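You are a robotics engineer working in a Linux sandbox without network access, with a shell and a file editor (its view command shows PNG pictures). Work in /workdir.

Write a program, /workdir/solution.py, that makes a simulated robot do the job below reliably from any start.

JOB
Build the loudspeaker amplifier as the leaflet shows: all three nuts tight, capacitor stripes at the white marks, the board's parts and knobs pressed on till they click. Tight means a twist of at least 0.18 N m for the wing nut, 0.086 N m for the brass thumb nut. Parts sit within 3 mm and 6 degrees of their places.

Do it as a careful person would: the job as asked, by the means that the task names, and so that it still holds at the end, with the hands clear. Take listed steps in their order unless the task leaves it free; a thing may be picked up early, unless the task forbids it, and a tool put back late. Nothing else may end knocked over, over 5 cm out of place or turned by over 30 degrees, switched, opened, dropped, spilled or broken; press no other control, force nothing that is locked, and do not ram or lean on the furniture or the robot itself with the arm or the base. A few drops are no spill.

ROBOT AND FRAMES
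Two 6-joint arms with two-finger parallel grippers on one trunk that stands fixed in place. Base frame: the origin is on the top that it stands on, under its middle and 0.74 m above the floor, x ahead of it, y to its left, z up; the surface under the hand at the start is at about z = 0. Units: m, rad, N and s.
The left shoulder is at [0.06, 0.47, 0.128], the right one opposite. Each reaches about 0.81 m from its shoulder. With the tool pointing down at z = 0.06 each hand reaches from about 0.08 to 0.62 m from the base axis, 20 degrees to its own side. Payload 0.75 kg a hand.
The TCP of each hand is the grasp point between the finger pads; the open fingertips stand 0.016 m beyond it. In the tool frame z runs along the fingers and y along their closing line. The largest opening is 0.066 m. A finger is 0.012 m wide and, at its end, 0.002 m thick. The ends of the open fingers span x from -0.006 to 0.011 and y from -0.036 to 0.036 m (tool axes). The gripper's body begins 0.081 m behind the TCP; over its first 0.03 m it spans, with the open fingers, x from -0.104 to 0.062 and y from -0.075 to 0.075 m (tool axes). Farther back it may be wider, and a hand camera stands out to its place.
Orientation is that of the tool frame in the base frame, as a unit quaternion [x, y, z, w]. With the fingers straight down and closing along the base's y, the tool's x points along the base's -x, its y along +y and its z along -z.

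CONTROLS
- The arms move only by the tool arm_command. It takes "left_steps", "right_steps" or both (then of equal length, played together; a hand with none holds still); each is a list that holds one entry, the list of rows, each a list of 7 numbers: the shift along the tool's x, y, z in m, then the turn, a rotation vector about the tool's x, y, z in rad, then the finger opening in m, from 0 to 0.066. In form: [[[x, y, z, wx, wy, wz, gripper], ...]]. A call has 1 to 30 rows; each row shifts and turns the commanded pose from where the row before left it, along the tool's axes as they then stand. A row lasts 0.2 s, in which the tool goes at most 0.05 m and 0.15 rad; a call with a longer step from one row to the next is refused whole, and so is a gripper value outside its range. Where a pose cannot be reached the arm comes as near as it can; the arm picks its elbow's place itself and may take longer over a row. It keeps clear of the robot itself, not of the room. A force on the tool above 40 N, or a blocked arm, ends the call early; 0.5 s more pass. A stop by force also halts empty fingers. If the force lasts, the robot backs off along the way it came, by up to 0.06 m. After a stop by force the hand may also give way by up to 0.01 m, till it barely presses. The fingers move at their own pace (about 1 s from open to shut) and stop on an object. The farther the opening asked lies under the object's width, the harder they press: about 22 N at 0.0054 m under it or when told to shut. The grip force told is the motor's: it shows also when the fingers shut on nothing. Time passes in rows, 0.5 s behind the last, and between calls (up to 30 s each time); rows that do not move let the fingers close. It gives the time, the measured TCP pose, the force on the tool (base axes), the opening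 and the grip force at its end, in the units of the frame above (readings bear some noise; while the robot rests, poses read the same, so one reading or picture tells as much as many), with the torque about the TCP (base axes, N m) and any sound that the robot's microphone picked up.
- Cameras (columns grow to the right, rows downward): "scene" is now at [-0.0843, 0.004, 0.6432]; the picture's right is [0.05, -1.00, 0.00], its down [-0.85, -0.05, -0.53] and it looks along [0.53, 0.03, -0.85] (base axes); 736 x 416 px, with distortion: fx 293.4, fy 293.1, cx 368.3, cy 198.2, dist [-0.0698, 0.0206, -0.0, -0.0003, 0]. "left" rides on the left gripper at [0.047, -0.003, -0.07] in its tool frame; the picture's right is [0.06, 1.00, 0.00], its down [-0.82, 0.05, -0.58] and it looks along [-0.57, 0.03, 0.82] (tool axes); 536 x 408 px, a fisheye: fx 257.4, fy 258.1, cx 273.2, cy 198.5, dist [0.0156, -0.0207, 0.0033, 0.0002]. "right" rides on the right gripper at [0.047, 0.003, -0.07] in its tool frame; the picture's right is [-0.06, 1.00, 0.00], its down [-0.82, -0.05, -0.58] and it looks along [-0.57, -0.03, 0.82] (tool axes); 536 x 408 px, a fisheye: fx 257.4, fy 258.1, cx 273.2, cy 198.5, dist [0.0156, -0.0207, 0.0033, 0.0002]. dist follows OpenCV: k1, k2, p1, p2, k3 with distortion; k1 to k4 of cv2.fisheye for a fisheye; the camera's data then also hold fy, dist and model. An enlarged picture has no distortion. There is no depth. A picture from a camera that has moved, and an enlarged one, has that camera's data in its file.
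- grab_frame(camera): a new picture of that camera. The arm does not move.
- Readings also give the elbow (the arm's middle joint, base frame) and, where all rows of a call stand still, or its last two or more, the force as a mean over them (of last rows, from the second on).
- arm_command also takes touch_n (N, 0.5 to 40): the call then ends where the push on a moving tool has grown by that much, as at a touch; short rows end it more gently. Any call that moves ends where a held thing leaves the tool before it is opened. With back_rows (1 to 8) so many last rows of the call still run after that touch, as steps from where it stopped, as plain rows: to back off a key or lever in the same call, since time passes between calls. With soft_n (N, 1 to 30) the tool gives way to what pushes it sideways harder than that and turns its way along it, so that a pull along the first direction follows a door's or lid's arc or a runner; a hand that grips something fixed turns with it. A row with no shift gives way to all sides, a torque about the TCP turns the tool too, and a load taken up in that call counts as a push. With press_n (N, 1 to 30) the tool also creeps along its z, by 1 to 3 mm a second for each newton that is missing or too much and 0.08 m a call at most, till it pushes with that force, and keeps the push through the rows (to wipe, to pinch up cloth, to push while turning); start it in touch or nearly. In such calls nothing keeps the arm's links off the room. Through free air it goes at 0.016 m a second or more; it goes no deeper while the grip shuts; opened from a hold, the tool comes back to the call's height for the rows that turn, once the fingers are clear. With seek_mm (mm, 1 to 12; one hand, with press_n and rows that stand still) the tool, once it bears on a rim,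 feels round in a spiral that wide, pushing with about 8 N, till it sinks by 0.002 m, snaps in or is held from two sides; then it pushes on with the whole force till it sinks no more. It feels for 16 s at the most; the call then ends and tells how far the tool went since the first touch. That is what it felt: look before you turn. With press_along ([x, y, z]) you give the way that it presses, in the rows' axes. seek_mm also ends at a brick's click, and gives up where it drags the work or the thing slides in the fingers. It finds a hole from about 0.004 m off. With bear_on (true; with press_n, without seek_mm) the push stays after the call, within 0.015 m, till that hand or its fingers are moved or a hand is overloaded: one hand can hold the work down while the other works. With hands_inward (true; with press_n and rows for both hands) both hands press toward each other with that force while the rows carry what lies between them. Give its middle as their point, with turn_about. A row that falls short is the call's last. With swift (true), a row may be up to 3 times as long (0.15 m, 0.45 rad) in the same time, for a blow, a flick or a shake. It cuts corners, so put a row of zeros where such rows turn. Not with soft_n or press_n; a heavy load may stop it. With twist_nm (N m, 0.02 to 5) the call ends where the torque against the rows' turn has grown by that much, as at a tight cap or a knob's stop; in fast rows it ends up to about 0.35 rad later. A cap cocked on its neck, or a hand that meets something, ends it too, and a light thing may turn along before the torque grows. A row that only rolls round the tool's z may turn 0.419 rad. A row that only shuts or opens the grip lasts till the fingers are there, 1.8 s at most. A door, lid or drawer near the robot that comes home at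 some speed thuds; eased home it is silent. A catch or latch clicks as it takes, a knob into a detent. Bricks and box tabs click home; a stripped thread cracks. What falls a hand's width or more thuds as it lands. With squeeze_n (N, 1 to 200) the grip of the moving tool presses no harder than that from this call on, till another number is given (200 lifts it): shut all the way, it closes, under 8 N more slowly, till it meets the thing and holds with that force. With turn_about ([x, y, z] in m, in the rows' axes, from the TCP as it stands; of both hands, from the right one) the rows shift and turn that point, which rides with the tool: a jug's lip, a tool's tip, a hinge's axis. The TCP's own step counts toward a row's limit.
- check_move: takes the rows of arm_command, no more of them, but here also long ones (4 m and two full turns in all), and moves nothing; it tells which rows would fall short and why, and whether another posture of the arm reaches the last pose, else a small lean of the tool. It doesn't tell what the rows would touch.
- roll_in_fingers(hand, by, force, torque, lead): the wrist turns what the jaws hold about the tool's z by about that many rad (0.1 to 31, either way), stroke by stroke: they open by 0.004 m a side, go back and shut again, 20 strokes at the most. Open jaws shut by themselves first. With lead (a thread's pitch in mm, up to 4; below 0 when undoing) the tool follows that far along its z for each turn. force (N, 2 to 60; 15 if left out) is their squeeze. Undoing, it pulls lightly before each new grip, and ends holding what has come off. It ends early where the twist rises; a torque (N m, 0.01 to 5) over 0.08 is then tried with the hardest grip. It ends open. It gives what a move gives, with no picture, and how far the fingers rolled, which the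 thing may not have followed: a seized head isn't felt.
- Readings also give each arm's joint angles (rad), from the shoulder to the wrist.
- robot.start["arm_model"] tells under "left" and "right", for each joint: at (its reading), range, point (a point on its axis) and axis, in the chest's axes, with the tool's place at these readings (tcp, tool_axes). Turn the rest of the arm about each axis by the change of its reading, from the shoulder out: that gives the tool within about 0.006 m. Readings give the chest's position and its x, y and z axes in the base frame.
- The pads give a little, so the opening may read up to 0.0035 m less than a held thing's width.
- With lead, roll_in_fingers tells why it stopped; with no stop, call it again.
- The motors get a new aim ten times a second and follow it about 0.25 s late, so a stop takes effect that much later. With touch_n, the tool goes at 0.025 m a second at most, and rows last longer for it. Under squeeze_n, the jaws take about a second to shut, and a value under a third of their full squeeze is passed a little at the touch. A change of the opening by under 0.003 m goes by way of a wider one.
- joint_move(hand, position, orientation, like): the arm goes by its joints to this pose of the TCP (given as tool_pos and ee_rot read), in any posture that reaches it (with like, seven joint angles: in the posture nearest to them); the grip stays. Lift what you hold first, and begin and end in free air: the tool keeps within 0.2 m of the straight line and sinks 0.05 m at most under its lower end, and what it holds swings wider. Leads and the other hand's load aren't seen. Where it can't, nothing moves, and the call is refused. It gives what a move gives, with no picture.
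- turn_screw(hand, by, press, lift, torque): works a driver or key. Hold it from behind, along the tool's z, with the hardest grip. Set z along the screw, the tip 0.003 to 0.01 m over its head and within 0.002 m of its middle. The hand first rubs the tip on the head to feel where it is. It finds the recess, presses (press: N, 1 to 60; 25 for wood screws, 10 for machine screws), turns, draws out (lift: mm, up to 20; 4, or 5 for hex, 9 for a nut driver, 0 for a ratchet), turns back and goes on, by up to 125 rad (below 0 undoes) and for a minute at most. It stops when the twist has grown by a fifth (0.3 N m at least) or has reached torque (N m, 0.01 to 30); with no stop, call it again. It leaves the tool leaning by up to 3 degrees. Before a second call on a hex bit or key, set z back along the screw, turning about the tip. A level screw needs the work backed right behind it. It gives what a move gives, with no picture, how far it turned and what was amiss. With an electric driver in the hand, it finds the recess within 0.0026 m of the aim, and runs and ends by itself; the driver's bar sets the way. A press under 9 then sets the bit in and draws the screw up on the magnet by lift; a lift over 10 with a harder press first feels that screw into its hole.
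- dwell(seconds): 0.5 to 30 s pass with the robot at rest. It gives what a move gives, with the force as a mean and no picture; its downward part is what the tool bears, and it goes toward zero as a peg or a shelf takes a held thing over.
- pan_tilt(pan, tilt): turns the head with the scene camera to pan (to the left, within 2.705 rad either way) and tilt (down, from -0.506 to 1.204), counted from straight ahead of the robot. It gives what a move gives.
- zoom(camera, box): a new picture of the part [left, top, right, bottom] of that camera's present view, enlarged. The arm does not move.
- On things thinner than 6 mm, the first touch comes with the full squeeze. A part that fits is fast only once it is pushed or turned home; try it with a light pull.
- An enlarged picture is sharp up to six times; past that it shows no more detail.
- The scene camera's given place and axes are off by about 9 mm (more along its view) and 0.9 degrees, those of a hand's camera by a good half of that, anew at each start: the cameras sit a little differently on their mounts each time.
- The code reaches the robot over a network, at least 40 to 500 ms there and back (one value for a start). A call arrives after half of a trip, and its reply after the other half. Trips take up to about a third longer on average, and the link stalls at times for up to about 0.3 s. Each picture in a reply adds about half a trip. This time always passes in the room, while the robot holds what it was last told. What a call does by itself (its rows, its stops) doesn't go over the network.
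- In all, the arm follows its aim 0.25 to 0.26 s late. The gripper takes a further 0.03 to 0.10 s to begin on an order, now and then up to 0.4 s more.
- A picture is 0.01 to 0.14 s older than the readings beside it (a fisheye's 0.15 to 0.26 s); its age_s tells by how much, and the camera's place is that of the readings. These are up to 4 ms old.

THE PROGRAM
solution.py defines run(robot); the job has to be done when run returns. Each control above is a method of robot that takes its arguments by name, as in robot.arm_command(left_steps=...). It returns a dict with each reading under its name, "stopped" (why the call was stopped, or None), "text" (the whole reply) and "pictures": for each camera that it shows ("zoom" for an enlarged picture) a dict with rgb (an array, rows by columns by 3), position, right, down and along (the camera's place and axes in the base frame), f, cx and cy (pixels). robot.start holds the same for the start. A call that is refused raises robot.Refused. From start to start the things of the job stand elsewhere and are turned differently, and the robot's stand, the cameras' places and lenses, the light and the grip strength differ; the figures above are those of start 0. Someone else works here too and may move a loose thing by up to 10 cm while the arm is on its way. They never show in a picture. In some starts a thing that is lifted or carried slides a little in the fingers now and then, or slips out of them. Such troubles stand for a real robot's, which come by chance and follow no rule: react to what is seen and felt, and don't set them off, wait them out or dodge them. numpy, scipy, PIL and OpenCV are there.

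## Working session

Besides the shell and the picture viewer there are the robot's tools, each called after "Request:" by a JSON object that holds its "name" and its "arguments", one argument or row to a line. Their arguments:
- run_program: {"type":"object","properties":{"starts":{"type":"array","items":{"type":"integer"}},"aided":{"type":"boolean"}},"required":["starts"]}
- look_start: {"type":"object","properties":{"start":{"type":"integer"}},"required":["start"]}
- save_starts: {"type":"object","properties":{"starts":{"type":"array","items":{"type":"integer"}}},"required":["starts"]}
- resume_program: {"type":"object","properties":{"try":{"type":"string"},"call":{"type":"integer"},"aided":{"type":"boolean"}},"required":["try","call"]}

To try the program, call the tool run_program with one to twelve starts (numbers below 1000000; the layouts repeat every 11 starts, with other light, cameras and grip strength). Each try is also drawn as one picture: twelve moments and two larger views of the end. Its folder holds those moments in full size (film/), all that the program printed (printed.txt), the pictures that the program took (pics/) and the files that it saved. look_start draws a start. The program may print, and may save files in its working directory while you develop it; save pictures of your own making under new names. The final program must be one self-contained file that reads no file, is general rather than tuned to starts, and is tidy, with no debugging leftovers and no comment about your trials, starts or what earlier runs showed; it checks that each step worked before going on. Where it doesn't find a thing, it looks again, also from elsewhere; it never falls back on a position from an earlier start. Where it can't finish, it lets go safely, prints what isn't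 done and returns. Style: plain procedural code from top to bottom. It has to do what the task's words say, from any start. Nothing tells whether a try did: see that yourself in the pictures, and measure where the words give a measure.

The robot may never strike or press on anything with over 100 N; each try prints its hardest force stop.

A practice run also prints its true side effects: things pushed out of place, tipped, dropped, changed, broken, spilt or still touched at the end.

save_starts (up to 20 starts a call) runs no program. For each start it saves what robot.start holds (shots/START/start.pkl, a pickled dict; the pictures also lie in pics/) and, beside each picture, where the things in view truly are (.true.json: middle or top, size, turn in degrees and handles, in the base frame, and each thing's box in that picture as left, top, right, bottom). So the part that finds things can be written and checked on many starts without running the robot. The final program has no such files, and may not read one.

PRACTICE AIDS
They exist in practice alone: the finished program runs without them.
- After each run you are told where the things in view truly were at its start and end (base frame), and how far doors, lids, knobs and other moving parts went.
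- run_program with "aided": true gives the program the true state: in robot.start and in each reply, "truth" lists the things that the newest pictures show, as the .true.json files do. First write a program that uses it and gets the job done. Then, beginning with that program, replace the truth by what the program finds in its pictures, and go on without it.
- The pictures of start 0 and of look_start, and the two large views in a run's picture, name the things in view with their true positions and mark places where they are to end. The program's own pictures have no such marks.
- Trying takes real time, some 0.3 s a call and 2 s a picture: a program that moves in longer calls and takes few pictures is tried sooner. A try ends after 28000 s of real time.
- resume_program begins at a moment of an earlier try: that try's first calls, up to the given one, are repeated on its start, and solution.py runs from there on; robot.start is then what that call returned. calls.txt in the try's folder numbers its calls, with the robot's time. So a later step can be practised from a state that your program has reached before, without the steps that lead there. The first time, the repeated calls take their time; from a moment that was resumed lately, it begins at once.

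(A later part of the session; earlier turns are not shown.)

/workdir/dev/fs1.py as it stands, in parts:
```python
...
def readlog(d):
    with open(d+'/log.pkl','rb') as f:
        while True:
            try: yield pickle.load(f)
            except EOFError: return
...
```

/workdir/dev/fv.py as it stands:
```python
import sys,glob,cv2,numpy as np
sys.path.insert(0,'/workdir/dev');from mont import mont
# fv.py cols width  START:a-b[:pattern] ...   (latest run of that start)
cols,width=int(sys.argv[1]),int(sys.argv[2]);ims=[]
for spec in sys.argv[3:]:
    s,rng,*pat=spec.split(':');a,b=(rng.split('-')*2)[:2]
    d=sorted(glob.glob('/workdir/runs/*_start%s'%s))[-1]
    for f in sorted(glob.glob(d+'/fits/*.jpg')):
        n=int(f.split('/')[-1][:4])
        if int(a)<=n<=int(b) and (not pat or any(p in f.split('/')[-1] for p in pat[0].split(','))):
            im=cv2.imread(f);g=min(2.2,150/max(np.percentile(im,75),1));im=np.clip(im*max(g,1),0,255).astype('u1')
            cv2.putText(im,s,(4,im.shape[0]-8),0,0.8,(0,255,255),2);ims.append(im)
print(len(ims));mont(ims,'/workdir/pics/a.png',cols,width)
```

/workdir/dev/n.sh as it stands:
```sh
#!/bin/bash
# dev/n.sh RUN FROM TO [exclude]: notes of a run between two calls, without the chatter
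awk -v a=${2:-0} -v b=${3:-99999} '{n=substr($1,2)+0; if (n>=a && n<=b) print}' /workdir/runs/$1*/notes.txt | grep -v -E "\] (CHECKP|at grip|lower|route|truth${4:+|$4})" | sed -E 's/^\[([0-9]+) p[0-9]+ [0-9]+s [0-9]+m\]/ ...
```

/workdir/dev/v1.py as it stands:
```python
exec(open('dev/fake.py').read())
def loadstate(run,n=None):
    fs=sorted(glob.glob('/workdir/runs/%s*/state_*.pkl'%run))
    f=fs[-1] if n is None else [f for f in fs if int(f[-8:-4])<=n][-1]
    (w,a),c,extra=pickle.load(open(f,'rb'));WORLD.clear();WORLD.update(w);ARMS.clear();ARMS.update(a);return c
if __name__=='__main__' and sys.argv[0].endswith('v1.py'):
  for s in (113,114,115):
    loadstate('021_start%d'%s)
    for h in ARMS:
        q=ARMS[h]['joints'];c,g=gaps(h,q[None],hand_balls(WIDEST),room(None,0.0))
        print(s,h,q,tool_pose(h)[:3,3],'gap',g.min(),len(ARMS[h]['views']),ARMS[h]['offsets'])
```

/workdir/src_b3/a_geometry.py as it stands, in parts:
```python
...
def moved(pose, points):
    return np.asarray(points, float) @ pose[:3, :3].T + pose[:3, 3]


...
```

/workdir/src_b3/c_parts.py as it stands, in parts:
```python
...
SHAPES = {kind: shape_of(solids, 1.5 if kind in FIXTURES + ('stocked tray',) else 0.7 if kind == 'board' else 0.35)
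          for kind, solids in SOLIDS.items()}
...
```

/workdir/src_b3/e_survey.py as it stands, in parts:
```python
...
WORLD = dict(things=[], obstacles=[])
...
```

```bash
cd /workdir && cat src/c_parts.py src/b_shapes.py
```

```text
def polar(radius, degrees, z):
    return radius * np.cos(np.radians(degrees)), radius * np.sin(np.radians(degrees)), z


def ringed_hole(x, y, ring, hole):
    return [rod('grey', x, y, ring, 0, 0.04), rod('shade', x, y, hole, 0, 0.06)]


def capacitor_solids():
    solids = [rod('blue', 0, 0, 22, 1, 29), rod('blue', 0, 0, 20, 0, 30), rod('pale', 0, 0, 16.3, 30, 30.05)]
    for a, b in ((155, 180), (180, 205)):
        solids.append(block('white', [polar(8.2, a, 3.5), polar(11.25, a, 3.5), polar(11.25, b, 3.5), polar(8.2, b, 3.5)],
                            [polar(8.2, a, 30.3), polar(11.25, a, 29.7), polar(11.25, b, 29.7), polar(8.2, b, 30.3)]))
    return solids + [rod('metal', x, y, 1.5, -5.7, 0) for x, y in CAPACITOR_PINS]


def wing_nut_solids():
    solids = [rod('side', 0, 0, 13, 0, 7.9), rod('grey', 0, 0, 12.6, 7.9, 8), rod('shade', 0, 0, 6.6, 8, 8.05)]
    for sign in (-1, 1):
        for corners in (((5.3, 2), (11.3, 4), (16, 13), (5.3, 8)), ((5.3, 8), (16, 13), (13, 17), (8.8, 15.2))):
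            solids.append(block('side', *([(sign * x, y, z) for x, z in corners] for y in (-1.4, 1.4))))
    return solids


def board_solids():
    solids = [box('green', 0, 0, 150, 110, -2, 0), box('amber', -2, 2, 15.5, 21.7, 0, 20),
              box('black', *CARD_SEAT[:2], 41.5, 8.8, 0, 8.7), box('black', *FUSE_SEAT[:2], 23.6, 8.8, 0, 8.7)]
    for x, y in STUDS:
        solids += ringed_hole(x, y, 10, 4.8)
    for sign in (-1, 1):
        solids += ringed_hole(SINK_SEAT[0] + sign * 12.7, SINK_SEAT[1], 5.3, 3.1)
    for x, y, _ in CAPACITOR_SEATS:
        solids += [rod('white', x, y, 26.8, 0, 0.01), rod('green', x, y, 25.1, 0, 0.02),
                   box('white', x - 10.4, y, 4.2, 14, 0, 0.03)]
        for dx, dy in CAPACITOR_PINS:
            solids += ringed_hole(x + dx, y + dy, 4.5, 2.3)
    for x, y, _ in KNOB_SEATS:
        solids += [box('teal', x, y, 12.7, 11.6, 0, 8), rod('metal', x, y, 5.8, 8, 18)]
    return solids


def chassis_solids():
    solids = [box('side', 0, 0, 270, 135.8, PLATE - 2, PLATE - 0.05), box('grey', 0, 0, 270, 135.8, PLATE - 0.05, PLATE),
              rod('metal', *BOLT, 5.4, PLATE, 54.5)]
    solids += [box('black', 0, sign * 69, 270, 2.2, 2, 15.5) for sign in (-1, 1)]
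    return solids + [rod('metal', BOARD_MIDDLE + x, y, 3.6, PLATE, 30.2 if x * y > 0 else 27) for x, y in STUDS]


def tray_solids(length, width, height):
    return [box('side', 0, 0, length, width, 0, height - 0.05), box('wood', 0, 0, length, width, height - 0.05, height)]


def finger_solids(opening):
    solids = []
    for sign in (-1, 1):
        tip, root, wide, base = ([(x, sign * (opening / MM / 2 + y), z) for x, y in ((x0, y0), (x1, y0), (x1, y1), (x0, y1))]
                                 for x0, x1, y0, y1, z in ((-1.9, 8.05, -0.07, 1.36, 16), (-18.7, 17, 4.6, 22, -30),
                                                           (-18.7, 17, 4.6, 60, -30), (-33, 19, 8.6, 60, -70)))
        solids += [block('black', root, tip), block('black', base, wide)]
    return solids


# Places on the chassis and on the board; a seat is where the underside of a part's body ends up.
PLATE = 8.0
BOLT = (-90, 0)
BOARD_MIDDLE = 50
STUDS = ((-66, -46), (66, 46), (-66, 46), (66, -46))
CAPACITOR_PINS = ((5, 0), (-5, 3.3), (-5, -3.3))
CAPACITOR_SEATS = ((-44, 30, 0), (-44, 1, 0))
FUSE_SEAT, CARD_SEAT, SINK_SEAT = (-32, -34, 9), (44, 6, 9), (12, 42, 0)
KNOB_SEATS = ((-1, -38, 8.2), (24, -38, 8.2), (49, -38, 8.2))
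TRAY_HOLES = {'capacitor': ((90, 52), (90, 0)), 'sink': ((90, -52),), 'card': ((45, 39),), 'fuse': ((45, -39),)}

SOLIDS = {
    'mat': [box('mat', 0, 0, 315, 725.5, -0.1, 0)],
    'chassis': chassis_solids(),
    'small tray': tray_solids(226, 164, 14) + [rod('shade', 90, y, 15.6, 14, 14.05) for y in (0, 52)]
    + [box('shade', 90, -52, 4, 29.2, 14, 14.05), box('shade', 45, -39, 2.3, 16.4, 14, 14.05)]
    + [rod('wood', -90, y, 3, 14, 19) for y in (-58.5, -19.5, 19.5, 58.5)],
    'large tray': tray_solids(270, 180, 8) + [box('wood', -72, y, 90, 8, 8, 18) for y in (-46, 46)]
    + [rod('wood', 98, y, size, 8, top) for y in (-48, 48) for size, top in ((26, 20), (5, 28))],
    'board': board_solids(),
    'pad': [rod('black', 0, 0, 56, 0.5, 2.7), rod('side', 0, 0, 8, 2.7, 2.75)],
    'disc': [rod('side', 0, 0, 44, 0, 2.9), rod('grey', 0, 0, 43.6, 2.9, 3), rod('side', 0, 0, 8, 3, 3.05)],
    'transformer': [rod('copper', 0, 0, size, 21, top) for size, top in ((58.3, 21.6), (57.8, 24.5), (56.6, 27), (55, 28.8), (53, 29.8))]
    + [rod('side', 0, 0, size, low, 9.6) for size, low in ((57.8, 5.5), (56.6, 3), (53, 0))]
    + [rod('yellow', 0, 0, 58.5, 9.6, 21.5), rod('black', 0, 0, 27.2, 29.8, 29.9), rod('shade', 0, 0, 7.4, 29.9, 30)],
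    'wing nut': wing_nut_solids(),
    'spacer': [rod('white', 0, 0, 12, 0.45, 11.55), rod('white end', 0, 0, 11.3, 0.25, 11.75), rod('side', 0, 0, 5, 0.2, 11.8)],
    'thumb nut': [rod('brass', 0, 0, 16.1, 4.4, 12.1), rod('brass end', 0, 0, 15.1, 4, 13), rod('brass', 0, 0, 10, 0, 4),
                  rod('shade', 0, 0, 5.6, -0.05, 13.05)],
    'capacitor': capacitor_solids(),
    'fuse': [box('orange', 0, 0, 18.9, 4.3, 0.15, 11.85), box('orange end', 0, 0, 18.85, 4.25, 0.1, 11.9)]
    + [box('metal', x, 0, 5, 0.8, -6.1, 0.1) for x in (-4.75, 4.75)],
    'card': [box('red', 0, 0, 38, 1.5, 0, 28), box('shade', 0, 0, 20.2, 5.6, 9.5, 21.2), box('brass', 0, 0, 30, 1.5, -5.2, 0)],
    'sink': [box('black', 0, 0, 36, 4, 0, 30)] + [box('black', x, 0, 1.4, 14, 0, 30) for x in np.linspace(-17.3, 17.3, 8)]
    + [rod('metal', x, 0, 2.4, -5.5, 0) for x in (-12.7, 12.7)],
}
SOLIDS.update({f'{paint} knob': [rod(paint, 0, 0, 17.7, 0, 15.25), rod(paint, 0, 0, 16.2, 15.25, 16),
                                 rod('grey', 0, 0, 11.9, 16, 16.05), rod('shade', 0, 0, 6.6, 0, -0.05)]
               for paint in ('red', 'black')})
SOLIDS['stocked tray'] = SOLIDS['large tray'] + [rod('black', 98, 48, 56, 20, 23), rod('grey', 98, -48, 44, 20, 23)]
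ROOM_BY_THE_MAT = [box('side', 0, 620, 1600, 200, 0, 900), box('side', -70, -428, 26, 26, 0, 8), box('side', -70, -589, 142, 300, 0, 11),
                   box('side', -70, -593, 130, 300, 0, 39), box('side', -70, -615, 125, 260, 0, 80)]
ROBOT_STAND = [rod('side', 0, 0, 104, 0, 25), rod('side', 0, 0, 72, 0, 700)] + [rod('side', 50, y, 240, 0, 80) for y in (-470, 470)]
FIXTURES = ('mat', 'chassis', 'small tray', 'large tray')
SHAPES = {kind: shape_of(solids, 1.5 if kind in FIXTURES + ('stocked tray',) else 0.7 if kind == 'board' else 0.35)
          for kind, solids in SOLIDS.items()}

# The loose things in the order of search: how many, the paint that gives them away, and in how many
# ways they fit their seat (0: turned any way).
PARTS = {
    'board': (1, 'green', 1), 'transformer': (1, 'copper', 0), 'capacitor': (2, 'blue', 1), 'card': (1, 'red', 2),
    'fuse': (1, 'amber', 2), 'thumb nut': (2, 'brass', 0), 'red knob': (1, 'red', 0), 'pad': (1, 'black', 0),
    'sink': (1, 'black', 2), 'black knob': (2, 'black', 0), 'disc': (1, 'grey', 0), 'spacer': (4, 'white', 0),
    'wing nut': (1, 'grey', 2),
}


# ---------------------------------------------------------------- drawings of the things

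# Hue (degrees), saturation and brightness ranges of each paint in a white-balanced picture.
PAINTS = {
    'any': (0, 360, 0.0, 1.0, 0.0, 2.0),
    'side': (0, 360, 0.0, 1.0, 0.0, 2.0),
    'black': (0, 360, 0.0, 0.6, 0.0, 0.27),
    'white': (0, 360, 0.0, 0.25, 0.42, 2.0),
    'white end': (0, 360, 0.0, 0.34, 0.33, 2.0),
    'grey': (0, 360, 0.0, 0.2, 0.33, 2.0),
    'metal': (0, 360, 0.0, 0.26, 0.22, 2.0),
    'shade': (0, 360, 0.0, 1.0, 0.0, 0.5),
    'pale': (270, 575, 0.0, 0.6, 0.1, 2.0),
    'red': (354, 373, 0.6, 1.0, 0.2, 2.0),
    'orange': (18, 26, 0.42, 1.0, 0.25, 2.0),
    'amber': (20, 33, 0.6, 1.0, 0.3, 2.0),
    'copper': (16, 26, 0.6, 1.0, 0.2, 2.0),
    'brass': (34, 48, 0.62, 1.0, 0.2, 2.0),
    'yellow': (47, 64, 0.55, 1.0, 0.25, 2.0),
    'green': (118, 150, 0.3, 1.0, 0.12, 2.0),
    'teal': (152, 185, 0.3, 1.0, 0.12, 2.0),
    'blue': (218, 260, 0.25, 1.0, 0.15, 2.0),
    'mat': (200, 213, 0.3, 0.55, 0.15, 2.0),
    'wood': (27, 40, 0.28, 0.52, 0.2, 2.0),
}
# An end face has a paint of its own, so that its rim counts as an edge.
PAINTS.update({name + ' end': PAINTS[name] for name in ('brass', 'orange')})
PAINT = {name: index for index, name in enumerate(PAINTS)}
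PAINT_RANGES = np.array(list(PAINTS.values()), np.float32)
BLOCK_FACES = ((0, 3, 1), (4, 5, 7), (0, 1, 4), (1, 2, 5), (2, 3, 6), (3, 0, 7))
BLOCK_EDGES = ((4, 5), (5, 6), (6, 7), (7, 4), (0, 1), (1, 2), (2, 3), (3, 0), (0, 4), (1, 5), (2, 6), (3, 7))


def block(paint, bottom, top, radius=0.0):
    """A convex solid between two quadrilaterals; with a radius, the upright cylinder inside it."""
    return PAINT[paint], np.array([*bottom, *top], float) * MM, radius * MM


def box(paint, x, y, length, width, low, high, radius=0.0):
    corners = [(x + a * length / 2, y + b * width / 2) for a, b in ((-1, -1), (1, -1), (1, 1), (-1, 1))]
    return block(paint, [(*c, low) for c in corners], [(*c, high) for c in corners], radius)


def rod(paint, x, y, diameter, low, high):
    return box(paint, x, y, diameter, diameter, low, high, diameter / 2)


def edge_points(corners, radius, pitch):
    """Points along a solid's edges: place, direction, rank along the edge, side (for a cylinder's flanks)."""
    flat = norm(corners[4] - corners[0]) < 0.25 * MM
    lines = [(corners[a], corners[b], 0) for a, b in BLOCK_EDGES[:4 if flat else 12]]
    runs = []
    if radius:
        low, high = corners[:4].mean(0), corners[4:].mean(0)
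        lines = [] if flat else [(low, high, -1), (low, high, 1)]
        count = max(12, int(2 * np.pi * radius / pitch + 0.37))
        angle = np.arange(count) * 2 * np.pi / count
        out = np.c_[np.cos(angle), np.sin(angle), 0 * angle]
        for middle in [high] if flat else [high, low]:
            runs.append(np.c_[middle + radius * out, np.cross(UP, out), np.arange(count), 0 * angle])
    for start, end, side in lines:
        count = int(norm(end - start) / pitch + 0.37)
        rank = np.arange(count)
        runs.append(np.c_[start + np.outer((rank + 0.5) / max(count, 1), end - start),
                          np.tile(unit(end - start), (count, 1)), rank - count // 2, np.full(count, side)])
    return np.vstack(runs)


def shape_of(solids, pitch=0.5, edges_above=-999.0):
    """Packs solids into arrays for ray casting and, given a pitch, for drawing their edges (above a height)."""
    corners = np.array([solid[1] for solid in solids])
    middle = corners.mean(1)
    faces = corners[:, np.array(BLOCK_FACES)]
    normal = unit(np.cross(faces[:, :, 1] - faces[:, :, 0], faces[:, :, 2] - faces[:, :, 0]))
    normal *= np.sign(((faces[:, :, 0] - middle[:, None]) * normal).sum(2))[..., None]
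    low, high = corners.min((0, 1)), corners.max((0, 1))
    shape = dict(paint=np.array([solid[0] for solid in solids]), radius=np.array([solid[2] for solid in solids]),
                 middle=middle, extent=norm(corners - middle[:, None], axis=2).max(1), normal=normal,
                 offset=(faces[:, :, 0] * normal).sum(2), corners=corners, low=low, high=high, centre=(low + high) / 2, size=norm(high - low) / 2)
    if pitch:
        runs = [edge_points(solid[1], solid[2], pitch * MM) for solid in solids]
        runs = [run[run[:, 2] > edges_above * MM] for run in runs]
        points = np.vstack(runs)
        shape.update(point=points[:, :3], direction=points[:, 3:6], rank=points[:, 6].astype(int), side=points[:, 7],
                     pitch=pitch * MM, owner=np.repeat(np.arange(len(solids)), [len(run) for run in runs]))
    return shape
```

```bash
cd /workdir && cat > dev/w1.py <<'EOF'
__name__='x';exec(open('dev/v1.py').read())
for s in (143,154,135,136,137,138,139,140,141,142,144,145):
    loadstate('024_start%d'%s,80)
    L=readlog('024_start%d'%s);T=[e['reply']['truth'] for e in L if e['what']=='call' and e['reply'].get('truth')]
    t=[t for t in WORLD['things'] if t['kind']=='sink'][0];p=t['pose']
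    tr=[x for T_ in T[:20] for x in T_ if 'sink' in x['name']][:1]
    print(s,'centre',(moved(p,SHAPES['sink']['centre'])*1000).round(),'x',np.degrees(np.arctan2(p[1,0],p[0,0])).round(),'z',p[:3,2].round(2),[(x['centre'],x['yaw']) for x in tr],[l for l in open('runs/024_start%d/notes.txt'%s) if 'find sink' in l][0][-50:].strip())
EOF
python3 dev/w1.py
```

```text
143 centre [ 163. -332.    7.] x -100.0 z [-0.99  0.17  0.  ] [([0.163, -0.329, 0.007], -100.0)] , 0.04, 0.05, 0.07, 0.76, 0.14, 0.08, 0.22, 0.08]
154 centre [ 142. -345.    7.] x -101.0 z [-0.98  0.19 -0.01] [([0.163, -0.329, 0.007], -100.0)] , 0.01, 0.04, 0.04, 0.06, 0.02, 0.77, 0.13, 0.09]
135 centre [ 132. -144.    7.] x -76.0 z [-0.97 -0.25 -0.01] [([0.123, -0.144, 0.007], 105.0)] , 0.01, 0.04, 0.64, 0.07, 0.05, 0.02, 0.07, 0.02]
136 centre [ 98. -69.   7.] x 67.0 z [ 0.92 -0.39 -0.01] [([0.116, -0.069, 0.007], 68.0)] , 0.22, 0.02, 0.44, 0.23, 0.04, 0.09, 0.34, 0.03]
137 centre [ 431. -293.    7.] x 166.0 z [0.24 0.97 0.  ] [([0.416, -0.3, 0.007], 166.0)] , 0.01, 0.02, 0.01, 0.05, 0.16, 0.02, 0.09, 0.05]
138 centre [443. -50.   7.] x -142.0 z [-0.61  0.79  0.01] [([0.448, -0.03, 0.007], -141.0)] 4, 0.04, 0.06, 0.02, 0.04, 0.0, 0.01, 0.01, 0.07]
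139 centre [  82. -183.    7.] x -3.0 z [-0.05 -1.    0.  ] [([0.085, -0.17, 0.007], -3.0)] , 0.04, 0.04, 0.08, 0.02, 0.13, 0.01, 0.57, 0.09]
140 centre [ 125. -207.    7.] x -116.0 z [-0.9   0.44  0.03] [([0.117, -0.198, 0.007], -116.0)] 8, 0.02, 0.04, 0.09, 0.03, 0.6, 0.08, 0.01, 0.08]
141 centre [467. 210.   7.] x -158.0 z [-0.37  0.93  0.  ] [([0.446, 0.21, 0.007], -158.0)] , 0.04, 0.03, 0.08, 0.06, 0.09, 0.06, 0.67, 0.01]
142 centre [162. -61.   7.] x -6.0 z [-0.1 -1.   0. ] [([0.144, -0.063, 0.007], -6.0)] , 0.01, 0.63, 0.05, 0.11, 0.14, 0.03, 0.02, 0.06]
144 centre [  54. -253.    7.] x 125.0 z [ 0.81  0.58 -0.  ] [([0.071, -0.24, 0.007], 126.0)] , 0.06, 0.02, 0.06, 0.08, 0.12, 0.62, 0.25, 0.18]
145 centre [ 351. -339.    7.] x 72.0 z [ 0.95 -0.31 -0.02] [([0.351, -0.329, 0.007], 72.0)] , 0.06, 0.68, 0.07, 0.04, 0.06, 0.15, 0.16, 0.08]
```

```bash
cd /workdir && W=170 dev/n.sh 024_start135 650 1130 "regrip|tighten|sink [0-9-]|in hand|fixture|offered|shut" | cut -c1-140 | head -130
```

```text
652 DROP capacitor carry [407.55 -116.88 78.68]
653 TROUBLE capacitor dropped for practice
675 find capacitor 1 [0.48, 0.0]
675 found capacitor 1 [array([0.41, -0.07, 0.01])]
675 TRUE [('blue filter ', [0.412, -0.052, 0.011], [-0.002, 0.024], -16.0, 90), ('blue filter ', [0.41, -0.195, 0.026], [0.008, 0.044], -90.
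675 MOVE capacitor right 0.0657 seat [0.31 0.05 0.02] lean 5 w 0.022 None
677 look capacitor 0.516 1 [4.58 -1.29 -5.68 4.11 3.19 -25.8 ]
677 REPLAN [4.58 -1.29 -5.68 4.11 3.19 -25.8 ]
677 MOVE capacitor right 0.0653 seat [0.31 0.05 0.02] lean 5 w 0.022 None
679 look capacitor 0.57 1 [0.17 -0.12 0.04 0.32 0.46 -0.45]
689 seat board 0.649 0.802 428 [0.38 0.16 0.47 0.34 0.43 -4.31]
695 sunk [0.02 0.3 2.41]
696 pressed 6 False [-1.82 0.93 0.92]
698 SOUND ['the right tool went since the first touch: [0.0, 0.0, -0.0006]', 'heard: snap', 'stopped in row 3 (right hand): it sank and bear
698 pressed 6 True [-1.74 1.08 -0.39]
702 MOVE capacitor left 1.42 seat [0.34 0.05 0.02] lean 30 w 0.022 None
706 look capacitor 0.545 1 [0.6 0.23 -0.12 -69.28 -66.23 -25.88]
718 seat board 0.499 0.681 255 [0.01 -0.01 0.67 0.01 0.28 0.87]
723 sunk [0.96 0.31 5.44]
724 pressed 6 False [1.38 0.64 5.46]
726 SOUND ['the left tool went since the first touch: [-0.001, 0.0014, -0.0061]', 'heard: snap', 'stopped in row 3 (left hand): it sank and 
726 pressed 6 True [0.29 -0.12 -0.41]
730 MOVE sink right 1.28 seat [0.35 -0. 0.02] lean 35 w 0.036 None
734 look sink 0.624 1 [0.6 -0.14 -0.26 -11.39 4.85 -3.53]
745 seat board 0.404 0.624 281 [-0.02 -0.12 0.36 0.57 -0.09 0.82]
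750 sunk [0.78 0.89 2.1 ]
751 pressed 6 False [2.04 -1.18 -0.18]
753 pressed 6 True [4.23 -0.84 -0.13]
755 pressed 10 False [3.96 -0.9 -0.21]
756 FUMBLE
758 MOVE sink right 0.69 seat [0.35 -0. 0.02] lean 34.3 w 0.036 right
761 seat board 0.381 0.576 271 [0.01 0.25 0.27 0.78 0.11 0.51]
766 sunk [0.64 0.17 0.64]
767 pressed 6 False [2.16 -1.54 -0.13]
769 pressed 6 True [3.89 -0.93 -0.46]
771 pressed 10 False [3.96 -1.29 -0.43]
772 FUMBLE
774 MOVE sink right 2.85 rest [0.36 -0.24 0.02] lean 34.3 w 0.036 right
784 look sink 0.533 1 [0.29 0.47 -0.42 -4.44 -7.68 3.55]
784 MOVE sink right 1.03 seat [0.35 -0. 0.02] lean 35 w 0.036 None
786 look sink 0.57 1 [-0.11 -0.14 -0.04 -0.15 1.52 0.44]
796 seat board 0.409 0.604 367 [0.12 -0.2 0.44 0.97 -0.18 -0.03]
804 sunk [1.48 -1. -0.61]
805 pressed 6 False [3.41 -2.35 -0.87]
807 pressed 6 True [4.59 -1.38 -0.96]
809 pressed 10 False [4.97 -1.7 -0.97]
810 FUMBLE
812 MOVE sink right 0.728 seat [0.35 -0. 0.02] lean 35.3 w 0.036 right
815 seat board 0.396 0.584 263 [-0.31 0.13 0.23 0.61 -0.14 0.45]
820 sunk [-0.4 0.37 -0.13]
821 pressed 6 False [1.49 -1.42 -0.69]
823 pressed 6 True [1.76 -0.21 -0.69]
825 pressed 10 False [1.78 -0.33 -0.76]
826 FUMBLE
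828 MOVE sink right 2.84 rest [0.36 -0.25 0.02] lean 35.4 w 0.036 right
838 look sink 0.56 1 [0.34 0.82 0.01 -2.83 -6.04 -0.19]
838 MOVE sink right 1.03 seat [0.35 -0. 0.02] lean 35 w 0.036 None
840 look sink 0.53 1 [0. -0.2 -0.21 -0.73 0.66 0.01]
850 seat board 0.401 0.619 366 [-0.01 -0.3 0.28 0.8 -0.4 -0.51]
856 sunk [-0.89 -0.61 0.89]
857 pressed 6 False [1.89 -2.57 -0.86]
859 pressed 6 True [2.25 -2.14 -0.9 ]
861 pressed 10 False [2.56 -2.44 -0.87]
862 FUMBLE
864 MOVE sink right 0.73 seat [0.35 -0. 0.02] lean 35.3 w 0.036 right
867 seat board 0.361 0.567 266 [0.14 0.3 0.22 0.5 -0.08 0.14]
876 sunk [0.78 -0.94 1.47]
877 pressed 6 False [2.09 -2.41 -0.68]
879 pressed 6 True [3.39 -1.31 -0.78]
881 pressed 10 False [3.11 -1.33 -0.85]
882 FUMBLE
884 MOVE sink right 2.84 rest [0.36 -0.25 0.02] lean 35.5 w 0.036 right
894 look sink 0.538 1 [0.44 0.7 -0.02 -2.42 -5.69 -3.92]
894 MOVE sink right 1.03 seat [0.35 -0. 0.02] lean 35 w 0.036 None
896 look sink 0.559 1 [-0.1 0.09 -0.39 -1.15 -0.21 0.84]
905 MOVE sink right 0.72 seat [0.35 -0. 0.02] lean 35 w 0.036 right
908 seat board 0.382 0.587 279 [0.04 0.25 0.56 0.79 0.17 0.44]
913 sunk [0.39 0.09 0.3 ]
914 pressed 6 False [1.32 -1.16 -6.24]
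916 pressed 6 True [2.8 0.99 -6.34]
918 pressed 10 False [2.61 0.31 -6.44]
919 FUMBLE
921 MOVE sink right 0.711 seat [0.35 -0. 0.02] lean 34.8 w 0.036 right
924 seat board 0.387 0.58 276 [0.02 -0.29 0.43 0.92 0.21 0.42]
929 sunk [0.91 0.43 0.46]
930 pressed 6 False [3.02 -1.31 -6.28]
932 pressed 6 True [4.47 -0.97 -6.23]
934 pressed 10 False [5.14 -1.51 -6.33]
935 FUMBLE
937 MOVE sink right 2.84 rest [0.36 -0.24 0.02] lean 34.8 w 0.036 right
939 MOVE sink right 2.85 rest [0.36 -0.24 0.02] lean 33.9 w 0.036 right
949 look sink 0.564 1 [1.11 -0.18 -0.13 -3.56 -5.54 3.91]
949 MOVE sink right 1.03 seat [0.35 -0. 0.02] lean 35 w 0.036 None
951 look sink 0.554 1 [0.09 0.07 -0.05 -0.26 -1.1 0.2 ]
962 seat board 0.383 0.611 368 [0.14 -0.06 0.43 0.97 0.05 -0.82]
967 sunk [-0.09 0.23 -0.48]
968 pressed 6 False [2.05 -1.69 -0.64]
970 pressed 6 True [2.43 -0.51 -0.63]
972 pressed 10 False [2.56 -0.77 -0.6 ]
973 FUMBLE
975 MOVE sink right 0.75 seat [0.35 -0. 0.02] lean 35.8 w 0.036 right
978 seat board 0.393 0.601 271 [-0.27 0.14 0.53 0.78 -0.06 0.07]
983 sunk [-0.09 0.3 -0.03]
984 pressed 6 False [1.25 -1.4 -0.7 ]
986 pressed 6 True [2.35 -1. -0.75]
988 pressed 10 False [2.66 -1.33 -0.69]
989 FUMBLE
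991 MOVE sink right 2.83 rest [0.36 -0.25 0.02] lean 36.1 w 0.036 right
1001 look sink 0.56 1 [0.21 0.69 -0.06 -2.44 -6.01 2.23]
1001 MOVE sink right 1.14 seat [0.35 -0. 0.02] lean 35 w 0.036 None
1003 look sink 0.563 1 [-0.02 0.14 -0.34 -0.16 0.2 -0.12]
1013 seat board 0.409 0.624 377 [0.21 -0.15 0.39 1.05 -0.12 0.5 ]
1023 sunk [0.54 -0.07 1.61]
1024 pressed 6 False [-1.74 1.79 -0.32]
1026 pressed 6 True [-3.8 1.65 -0.52]
1028 pressed 10 False [-3.88 1.8 -0.59]
1029 FUMBLE
1031 MOVE sink right 0.716 seat [0.35 -0. 0.02] lean 34.7 w 0.036 right
1034 seat board 0.402 0.597 269 [-0.04 0.31 0.5 0.69 0.3 0.37]
1043 sunk [0.57 0.34 3.14]
1044 pressed 6 False [-1.26 2.15 -0.53]
1046 pressed 6 True [-2.72 2.07 -0.48]
1048 pressed 10 False [-1.61 2.2 -0.58]
1049 FUMBLE
1051 no plan sink [0.35 -0.01 0.03] [0 1] [104 102] 16
1059 TROUBLE sink no hand gets at the sink
1080 find sink 11 [0.01, 0.02, 0.09, 0.13, 0.01, 0.72, 0.06, 0.05, 0.05, 0.06, 0.02]
1080 found sink 1 [array([0.18, 0.01, 0.01])]
1080 TRUE [('black heat s', [0.172, -0.008, 0.007], [0.0, 0.014], 166.0, 90)]
1080 MOVE sink right 2.58 rest [0.37 -0.24 0.02] lean 100 w 0.036 None
```

```bash
cd /workdir && python3 dev/fv.py 5 1800 135:730-790:sink 135:1080-1140:sink; W=170 dev/n.sh 024_start135 1080 1150 "regrip|tighten|sink [0-9-]|in hand|fixture|offered|shut" | head -20
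```

```text
18
1080 find sink 11 [0.01, 0.02, 0.09, 0.13, 0.01, 0.72, 0.06, 0.05, 0.05, 0.06, 0.02]
1080 found sink 1 [array([0.18, 0.01, 0.01])]
1080 TRUE [('black heat s', [0.172, -0.008, 0.007], [0.0, 0.014], 166.0, 90)]
1080 MOVE sink right 2.58 rest [0.37 -0.24 0.02] lean 100 w 0.036 None
1082 look sink 0.456 1 [-7. -29.16 -0.72 -5.27 10.44 3139.45]
1082 REPLAN [-7. -29.16 -0.72 -5.27 10.44 3139.45]
1082 MOVE sink left 2.12 seat [0.35 -0. 0.02] lean 40 w 0.036 None
1086 look sink 0.758 1 [-0.2 -0.23 0.71 27.13 3.06 2.38]
1096 seat board 0.339 0.582 344 [0.09 0.03 0.75 -0.01 0.99 -4.03]
1103 sunk [0.15 -0.18 2.19]
1104 SOUND ['heard: snap']
1104 pressed 6 False [0.28 0.02 -0.77]
1108 MOVE card right 0.00862 seat [0.32 -0.04 0.03] lean 0 w 0.038 None
1112 look card 0.632 0.947 [1.3 -0.12 -0.57 -5.16 -31.65 -0.05]
1122 seat board 0.398 0.547 406 [0.22 -0.15 0.26 -0.17 -0.18 0.42]
1127 sunk [0.69 -0.59 3.76]
1128 pressed 6 False [0.84 -0.66 3.24]
1130 SOUND ['the right tool went since the first touch: [0.0003, -0.0002, -0.0045]', 'heard: snap', 'stopped in row 3 (right hand): it sank and bears again, or is held fr
1130 pressed 6 True [0.25 -0.67 -1.29]
1134 MOVE fuse right 2.15 rest [0.37 -0.24 0.01] lean 55 w 0.0188 None
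```

View /workdir/pics/a.png

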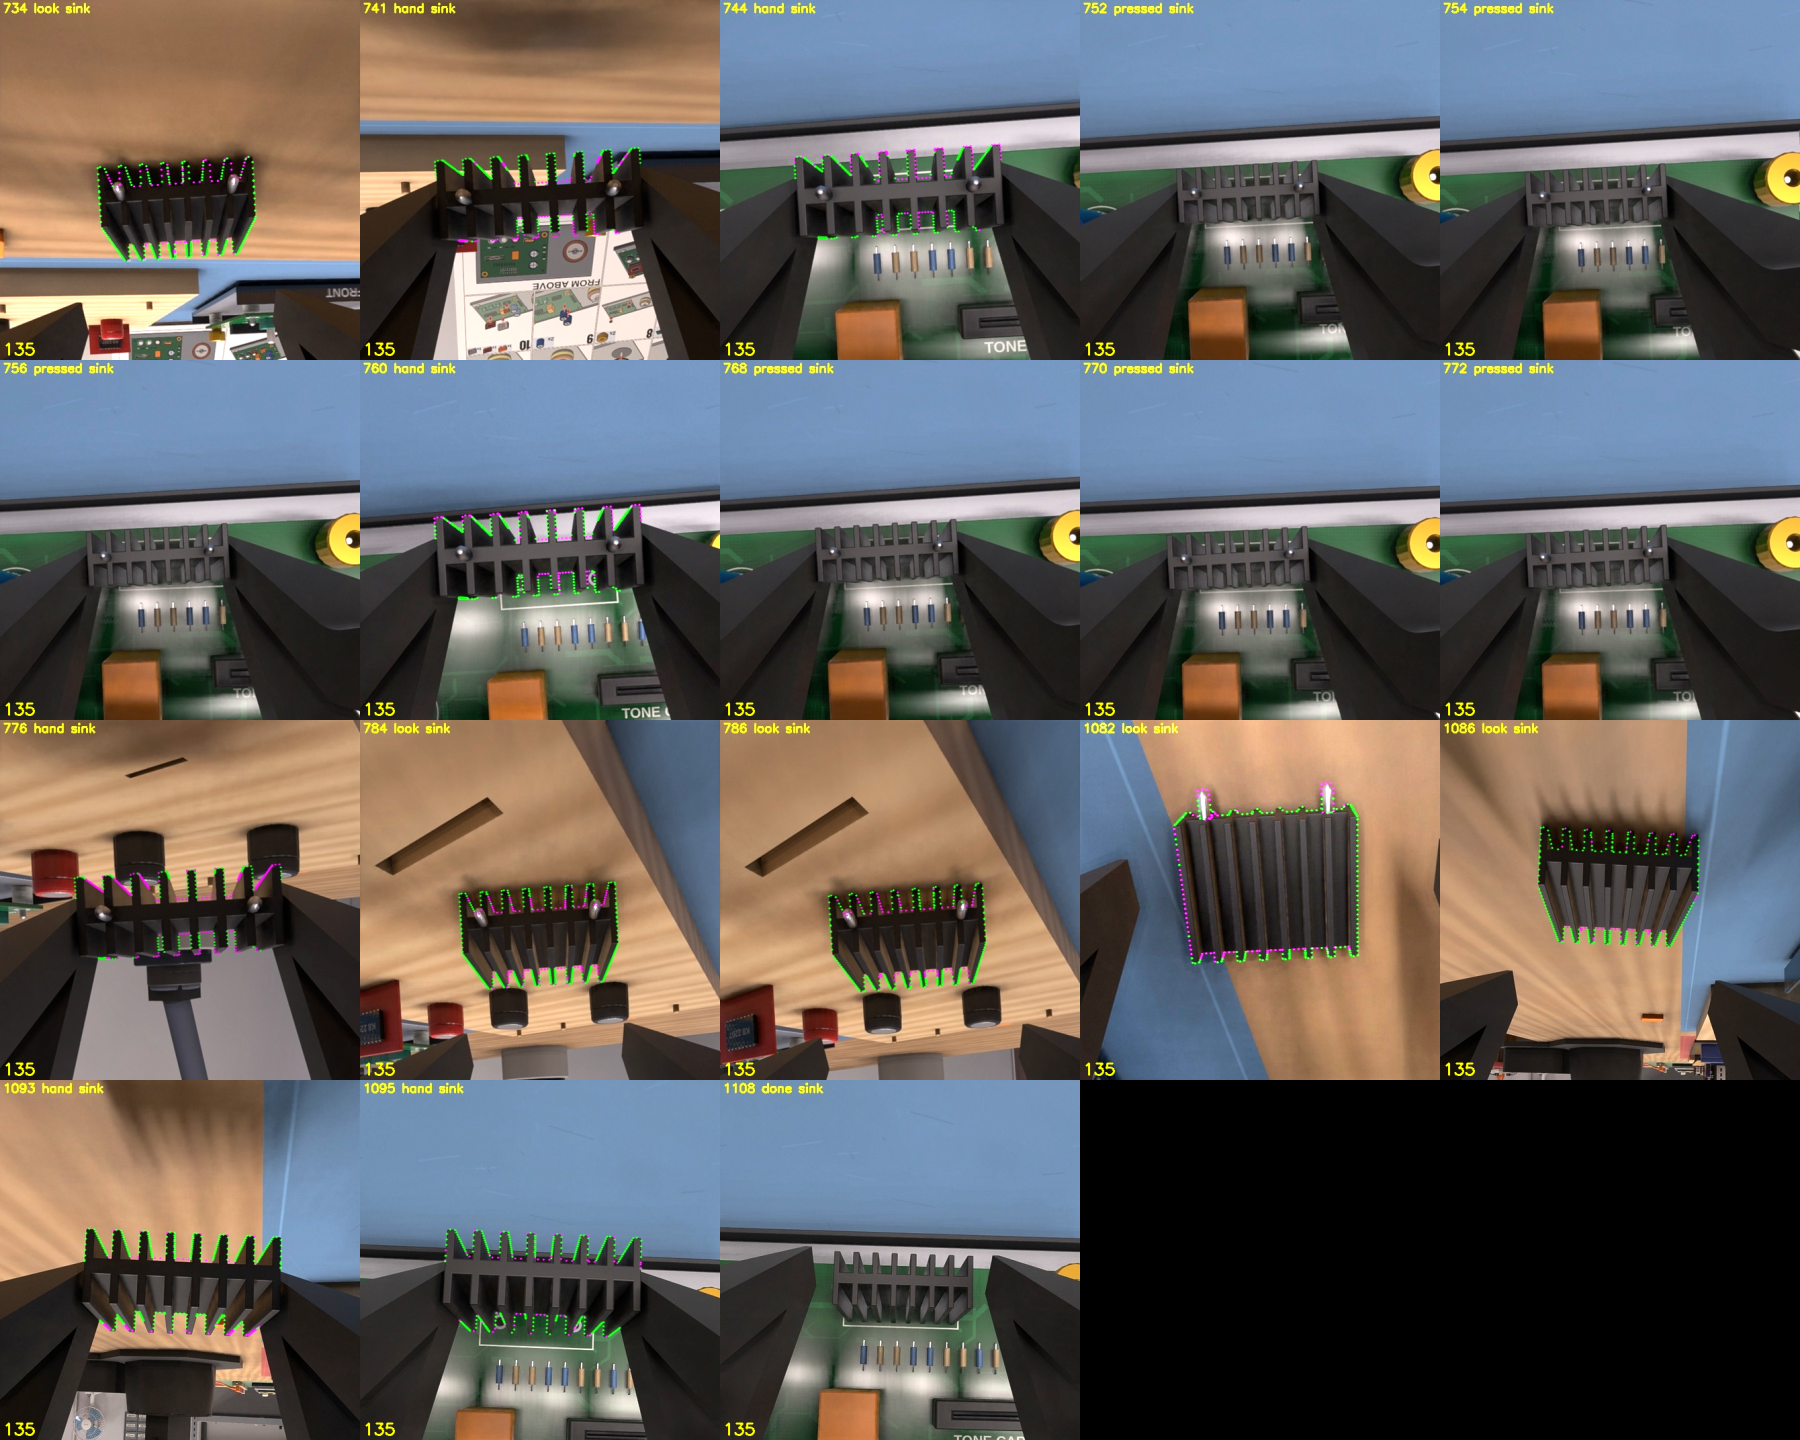

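```bash
cd /workdir && W=170 dev/n.sh 024_start137 190 335 "regrip|tighten|sink [0-9-]|in hand|fixture|offered" | head -36; echo; W=190 dev/n.sh 024_start144 190 315 "regrip|tighten|sink [0-9-]|fixture" | head -50; python3 dev/fv.py 5 1800 137:196-266:wing 144:195-280:wing,seat
```

```text
195 seat chassis 0.813 0.813 316 [0.12 0.05 -0.32 0.74 -0.01 0.36]
196 look disc 0.727 0.964 [0.35 -0.72 -0.24 -12.08 -12.75 2.69]
196 SEATED disc 0.727 1.11 0.332 0.429 0 [('clamp disc', [0.379, 0.022, 0.043], [0.041, 0.044], -97.0, 0)]
196 MOVE wing nut right 1.75 rest [0.12 0.11 0. ] lean 15 w 0.013 None
199 look wing nut 0.49 1 [-1.3 -0.61 1.35 56.62 1.15 11.01]
204 shut 1.5 13 [-0.77 -1.7 -0.57 -2.38 0.4 0.58]
204 TROUBLE wing nut the fingers did not close on the wing nut as they should
228 TRUE [('wing nut', [0.248, -0.284, 0.009], [0.0, 0.017], 64.0, 0)]
228 MOVE wing nut right 1.62 rest [0.1 0.06 0. ] lean 5 w 0.013 None
230 look wing nut 0.46 1 [-1.21 3.64 0.42 -23.47 22.41 6.31]
235 shut 1.7 13 [-0.64 -0.56 -1.63 -5.01 1. -9.22]
235 TROUBLE wing nut the fingers did not close on the wing nut as they should
259 TRUE [('wing nut', [0.25, -0.286, 0.009], [0.0, 0.017], 60.0, 0)]
259 MOVE wing nut right 1.8 rest [0.12 0.11 0. ] lean 10 w 0.013 None
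261 look wing nut 0.447 1 [-0.54 -3.35 0.59 32.26 -20.21 -66.85]
266 shut 1.5 13 [-0.79 -0.02 -1.36 -2.56 0.44 9.56]
266 TROUBLE wing nut the fingers did not close on the wing nut as they should
290 find wing nut 19 [0.24, 0.28, 0.28, 0.23, 0.14, 0.23, 0.25, 0.18, 0.23, 0.63, 0.23, 0.24, 0.22, 0.17, 0.24, 0.21, 0.14, 0.15, 0.04]
290 found wing nut 1 [array([0.26, -0.28, 0. ])]
290 TRUE [('wing nut', [0.246, -0.283, 0.009], [0.0, 0.017], 62.0, 0)]
290 MOVE wing nut right 2.02 rest [0.12 0.11 0. ] lean 20 w 0.013 None
292 look wing nut 0.451 1 [-1.01 -0.83 1.22 56.43 -21.1 -11.27]
298 shut 1.4 13 [1.22 0.21 0.28 1.17 -2.53 -6.24]
298 TROUBLE wing nut the fingers did not close on the wing nut as they should
322 TRUE [('wing nut', [0.244, -0.282, 0.009], [0.0, 0.017], 61.0, 0)]
322 MOVE wing nut right 1.88 rest [0.12 0.11 0. ] lean 10 w 0.013 None
324 look wing nut 0.471 1 [-2.04 1.22 0.15 16.47 18.5 -18.06]
329 shut 1.7 13 [0.47 -0.35 -1.19 10.41 3.67 1.55]
329 TROUBLE wing nut the fingers did not close on the wing nut as they should
329 GIVE UP wing nut

190 seat chassis 0.845 0.875 569 [0.11 -0.11 -0.17 0.21 -0.64 0.25]
191 look disc 0.791 0.971 [0.54 -0.51 -0.24 15.46 4.96 42.29]
191 SEATED disc 0.791 1.37 0.161 0.354 1 [('clamp disc', [0.202, 0.147, 0.043], [0.041, 0.044], -164.0, 0)]
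191 MOVE wing nut right 1.51 rest [0.15 -0.04 0.01] lean 0 w 0.032 None
194 look wing nut 0.476 1 [-0.22 0.06 0.53 41.57 -1.36 3.65]
199 shut 28.8 32 [-1.84 0.71 -1.15 3.38 6.67 9.42]
201 in hand wing nut still 0.242 [-1.45 -0.05 0.38] CHOSEN
201 in hand wing nut slid 0.3 [0.39 -3.46 -4.81] 
203 in hand wing nut still 0.269 [0.05 -0.01 0.01] CHOSEN
203 in hand wing nut slid 0.27 [0.02 0.03 -0.54] 
211 look wing nut 0.422 1 [-0.13 -0.53 0.08 -12.81 9.39 -5.55]
211 MOVE wing nut left 0.0012 seat [0.19 0.13 0.04] lean 0 w 0.032 None
214 look wing nut 0.6 1 [-0.58 0.83 0.21 -6.33 25.76 -14.01]
219 shut 28.2 32 [0.04 -0.35 0.05 -3.43 2.97 1.01]
221 in hand wing nut still 0.127 [-1.76 -0.05 0.32] CHOSEN
221 in hand wing nut slid 0.147 [0.03 -4.01 0.08] 
223 in hand wing nut still 0.109 [-0.05 -0. -0.13] CHOSEN
223 in hand wing nut slid 0.123 [0.03 -0.33 -0.35] 
224 seat chassis 0.925 0.925 317 [-0.05 -0.05 0.12 0.89 0.17 0.38]
228 offered [-0.05 -0.56 12.71 1.94 3.45 -3.08]
229 sunk [1.73 -0.77 7.94]
234 seat chassis 0.855 0.874 414 [-0.1 -0.04 -0.24 -0.03 0.32 -0.88]
235 look wing nut 0.124 0.899 [-1.25 -0. 0.05 -22.08 1.1 -1385.53]
235 SEATED wing nut 0.124 2.55 0.209 0.379 0 [('wing nut', [0.229, 0.116, 0.015], [0.004, 0.026], -136.0, 90)]
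235 stroke room 33
242 TROUBLE wing nut the fingers slip off the wing nut
266 TRUE [('wing nut', [0.229, 0.116, 0.015], [0.004, 0.026], -136.0, 90)]
268 seat chassis 0.911 0.911 295 [-0.46 -0.19 -0.1 0.64 -0.12 1.08]
269 look wing nut 0.155 0.901 [0.02 2.12 -0.11 20.91 5.41 -894.17]
269 SEATED wing nut 0.155 3.06 1.32 0.41 0 [('wing nut', [0.229, 0.116, 0.015], [0.004, 0.026], -136.0, 90)]
269 stroke room 33
276 TROUBLE wing nut the fingers slip off the wing nut
300 TRUE [('wing nut', [0.229, 0.116, 0.015], [0.004, 0.026], -136.0, 90)]
302 seat chassis 0.91 0.91 297 [-0.45 -0.24 -0.11 0.77 -0.01 1.33]
303 look wing nut 0.153 0.733 [0.66 2.49 0.18 -10.8 -17.3 617.38]
303 SEATED wing nut 0.153 4.55 1.02 0.42 0 [('wing nut', [0.229, 0.116, 0.015], [0.004, 0.026], -136.0, 90)]
303 stroke room 33
310 TROUBLE wing nut the fingers slip off the wing nut
14
```

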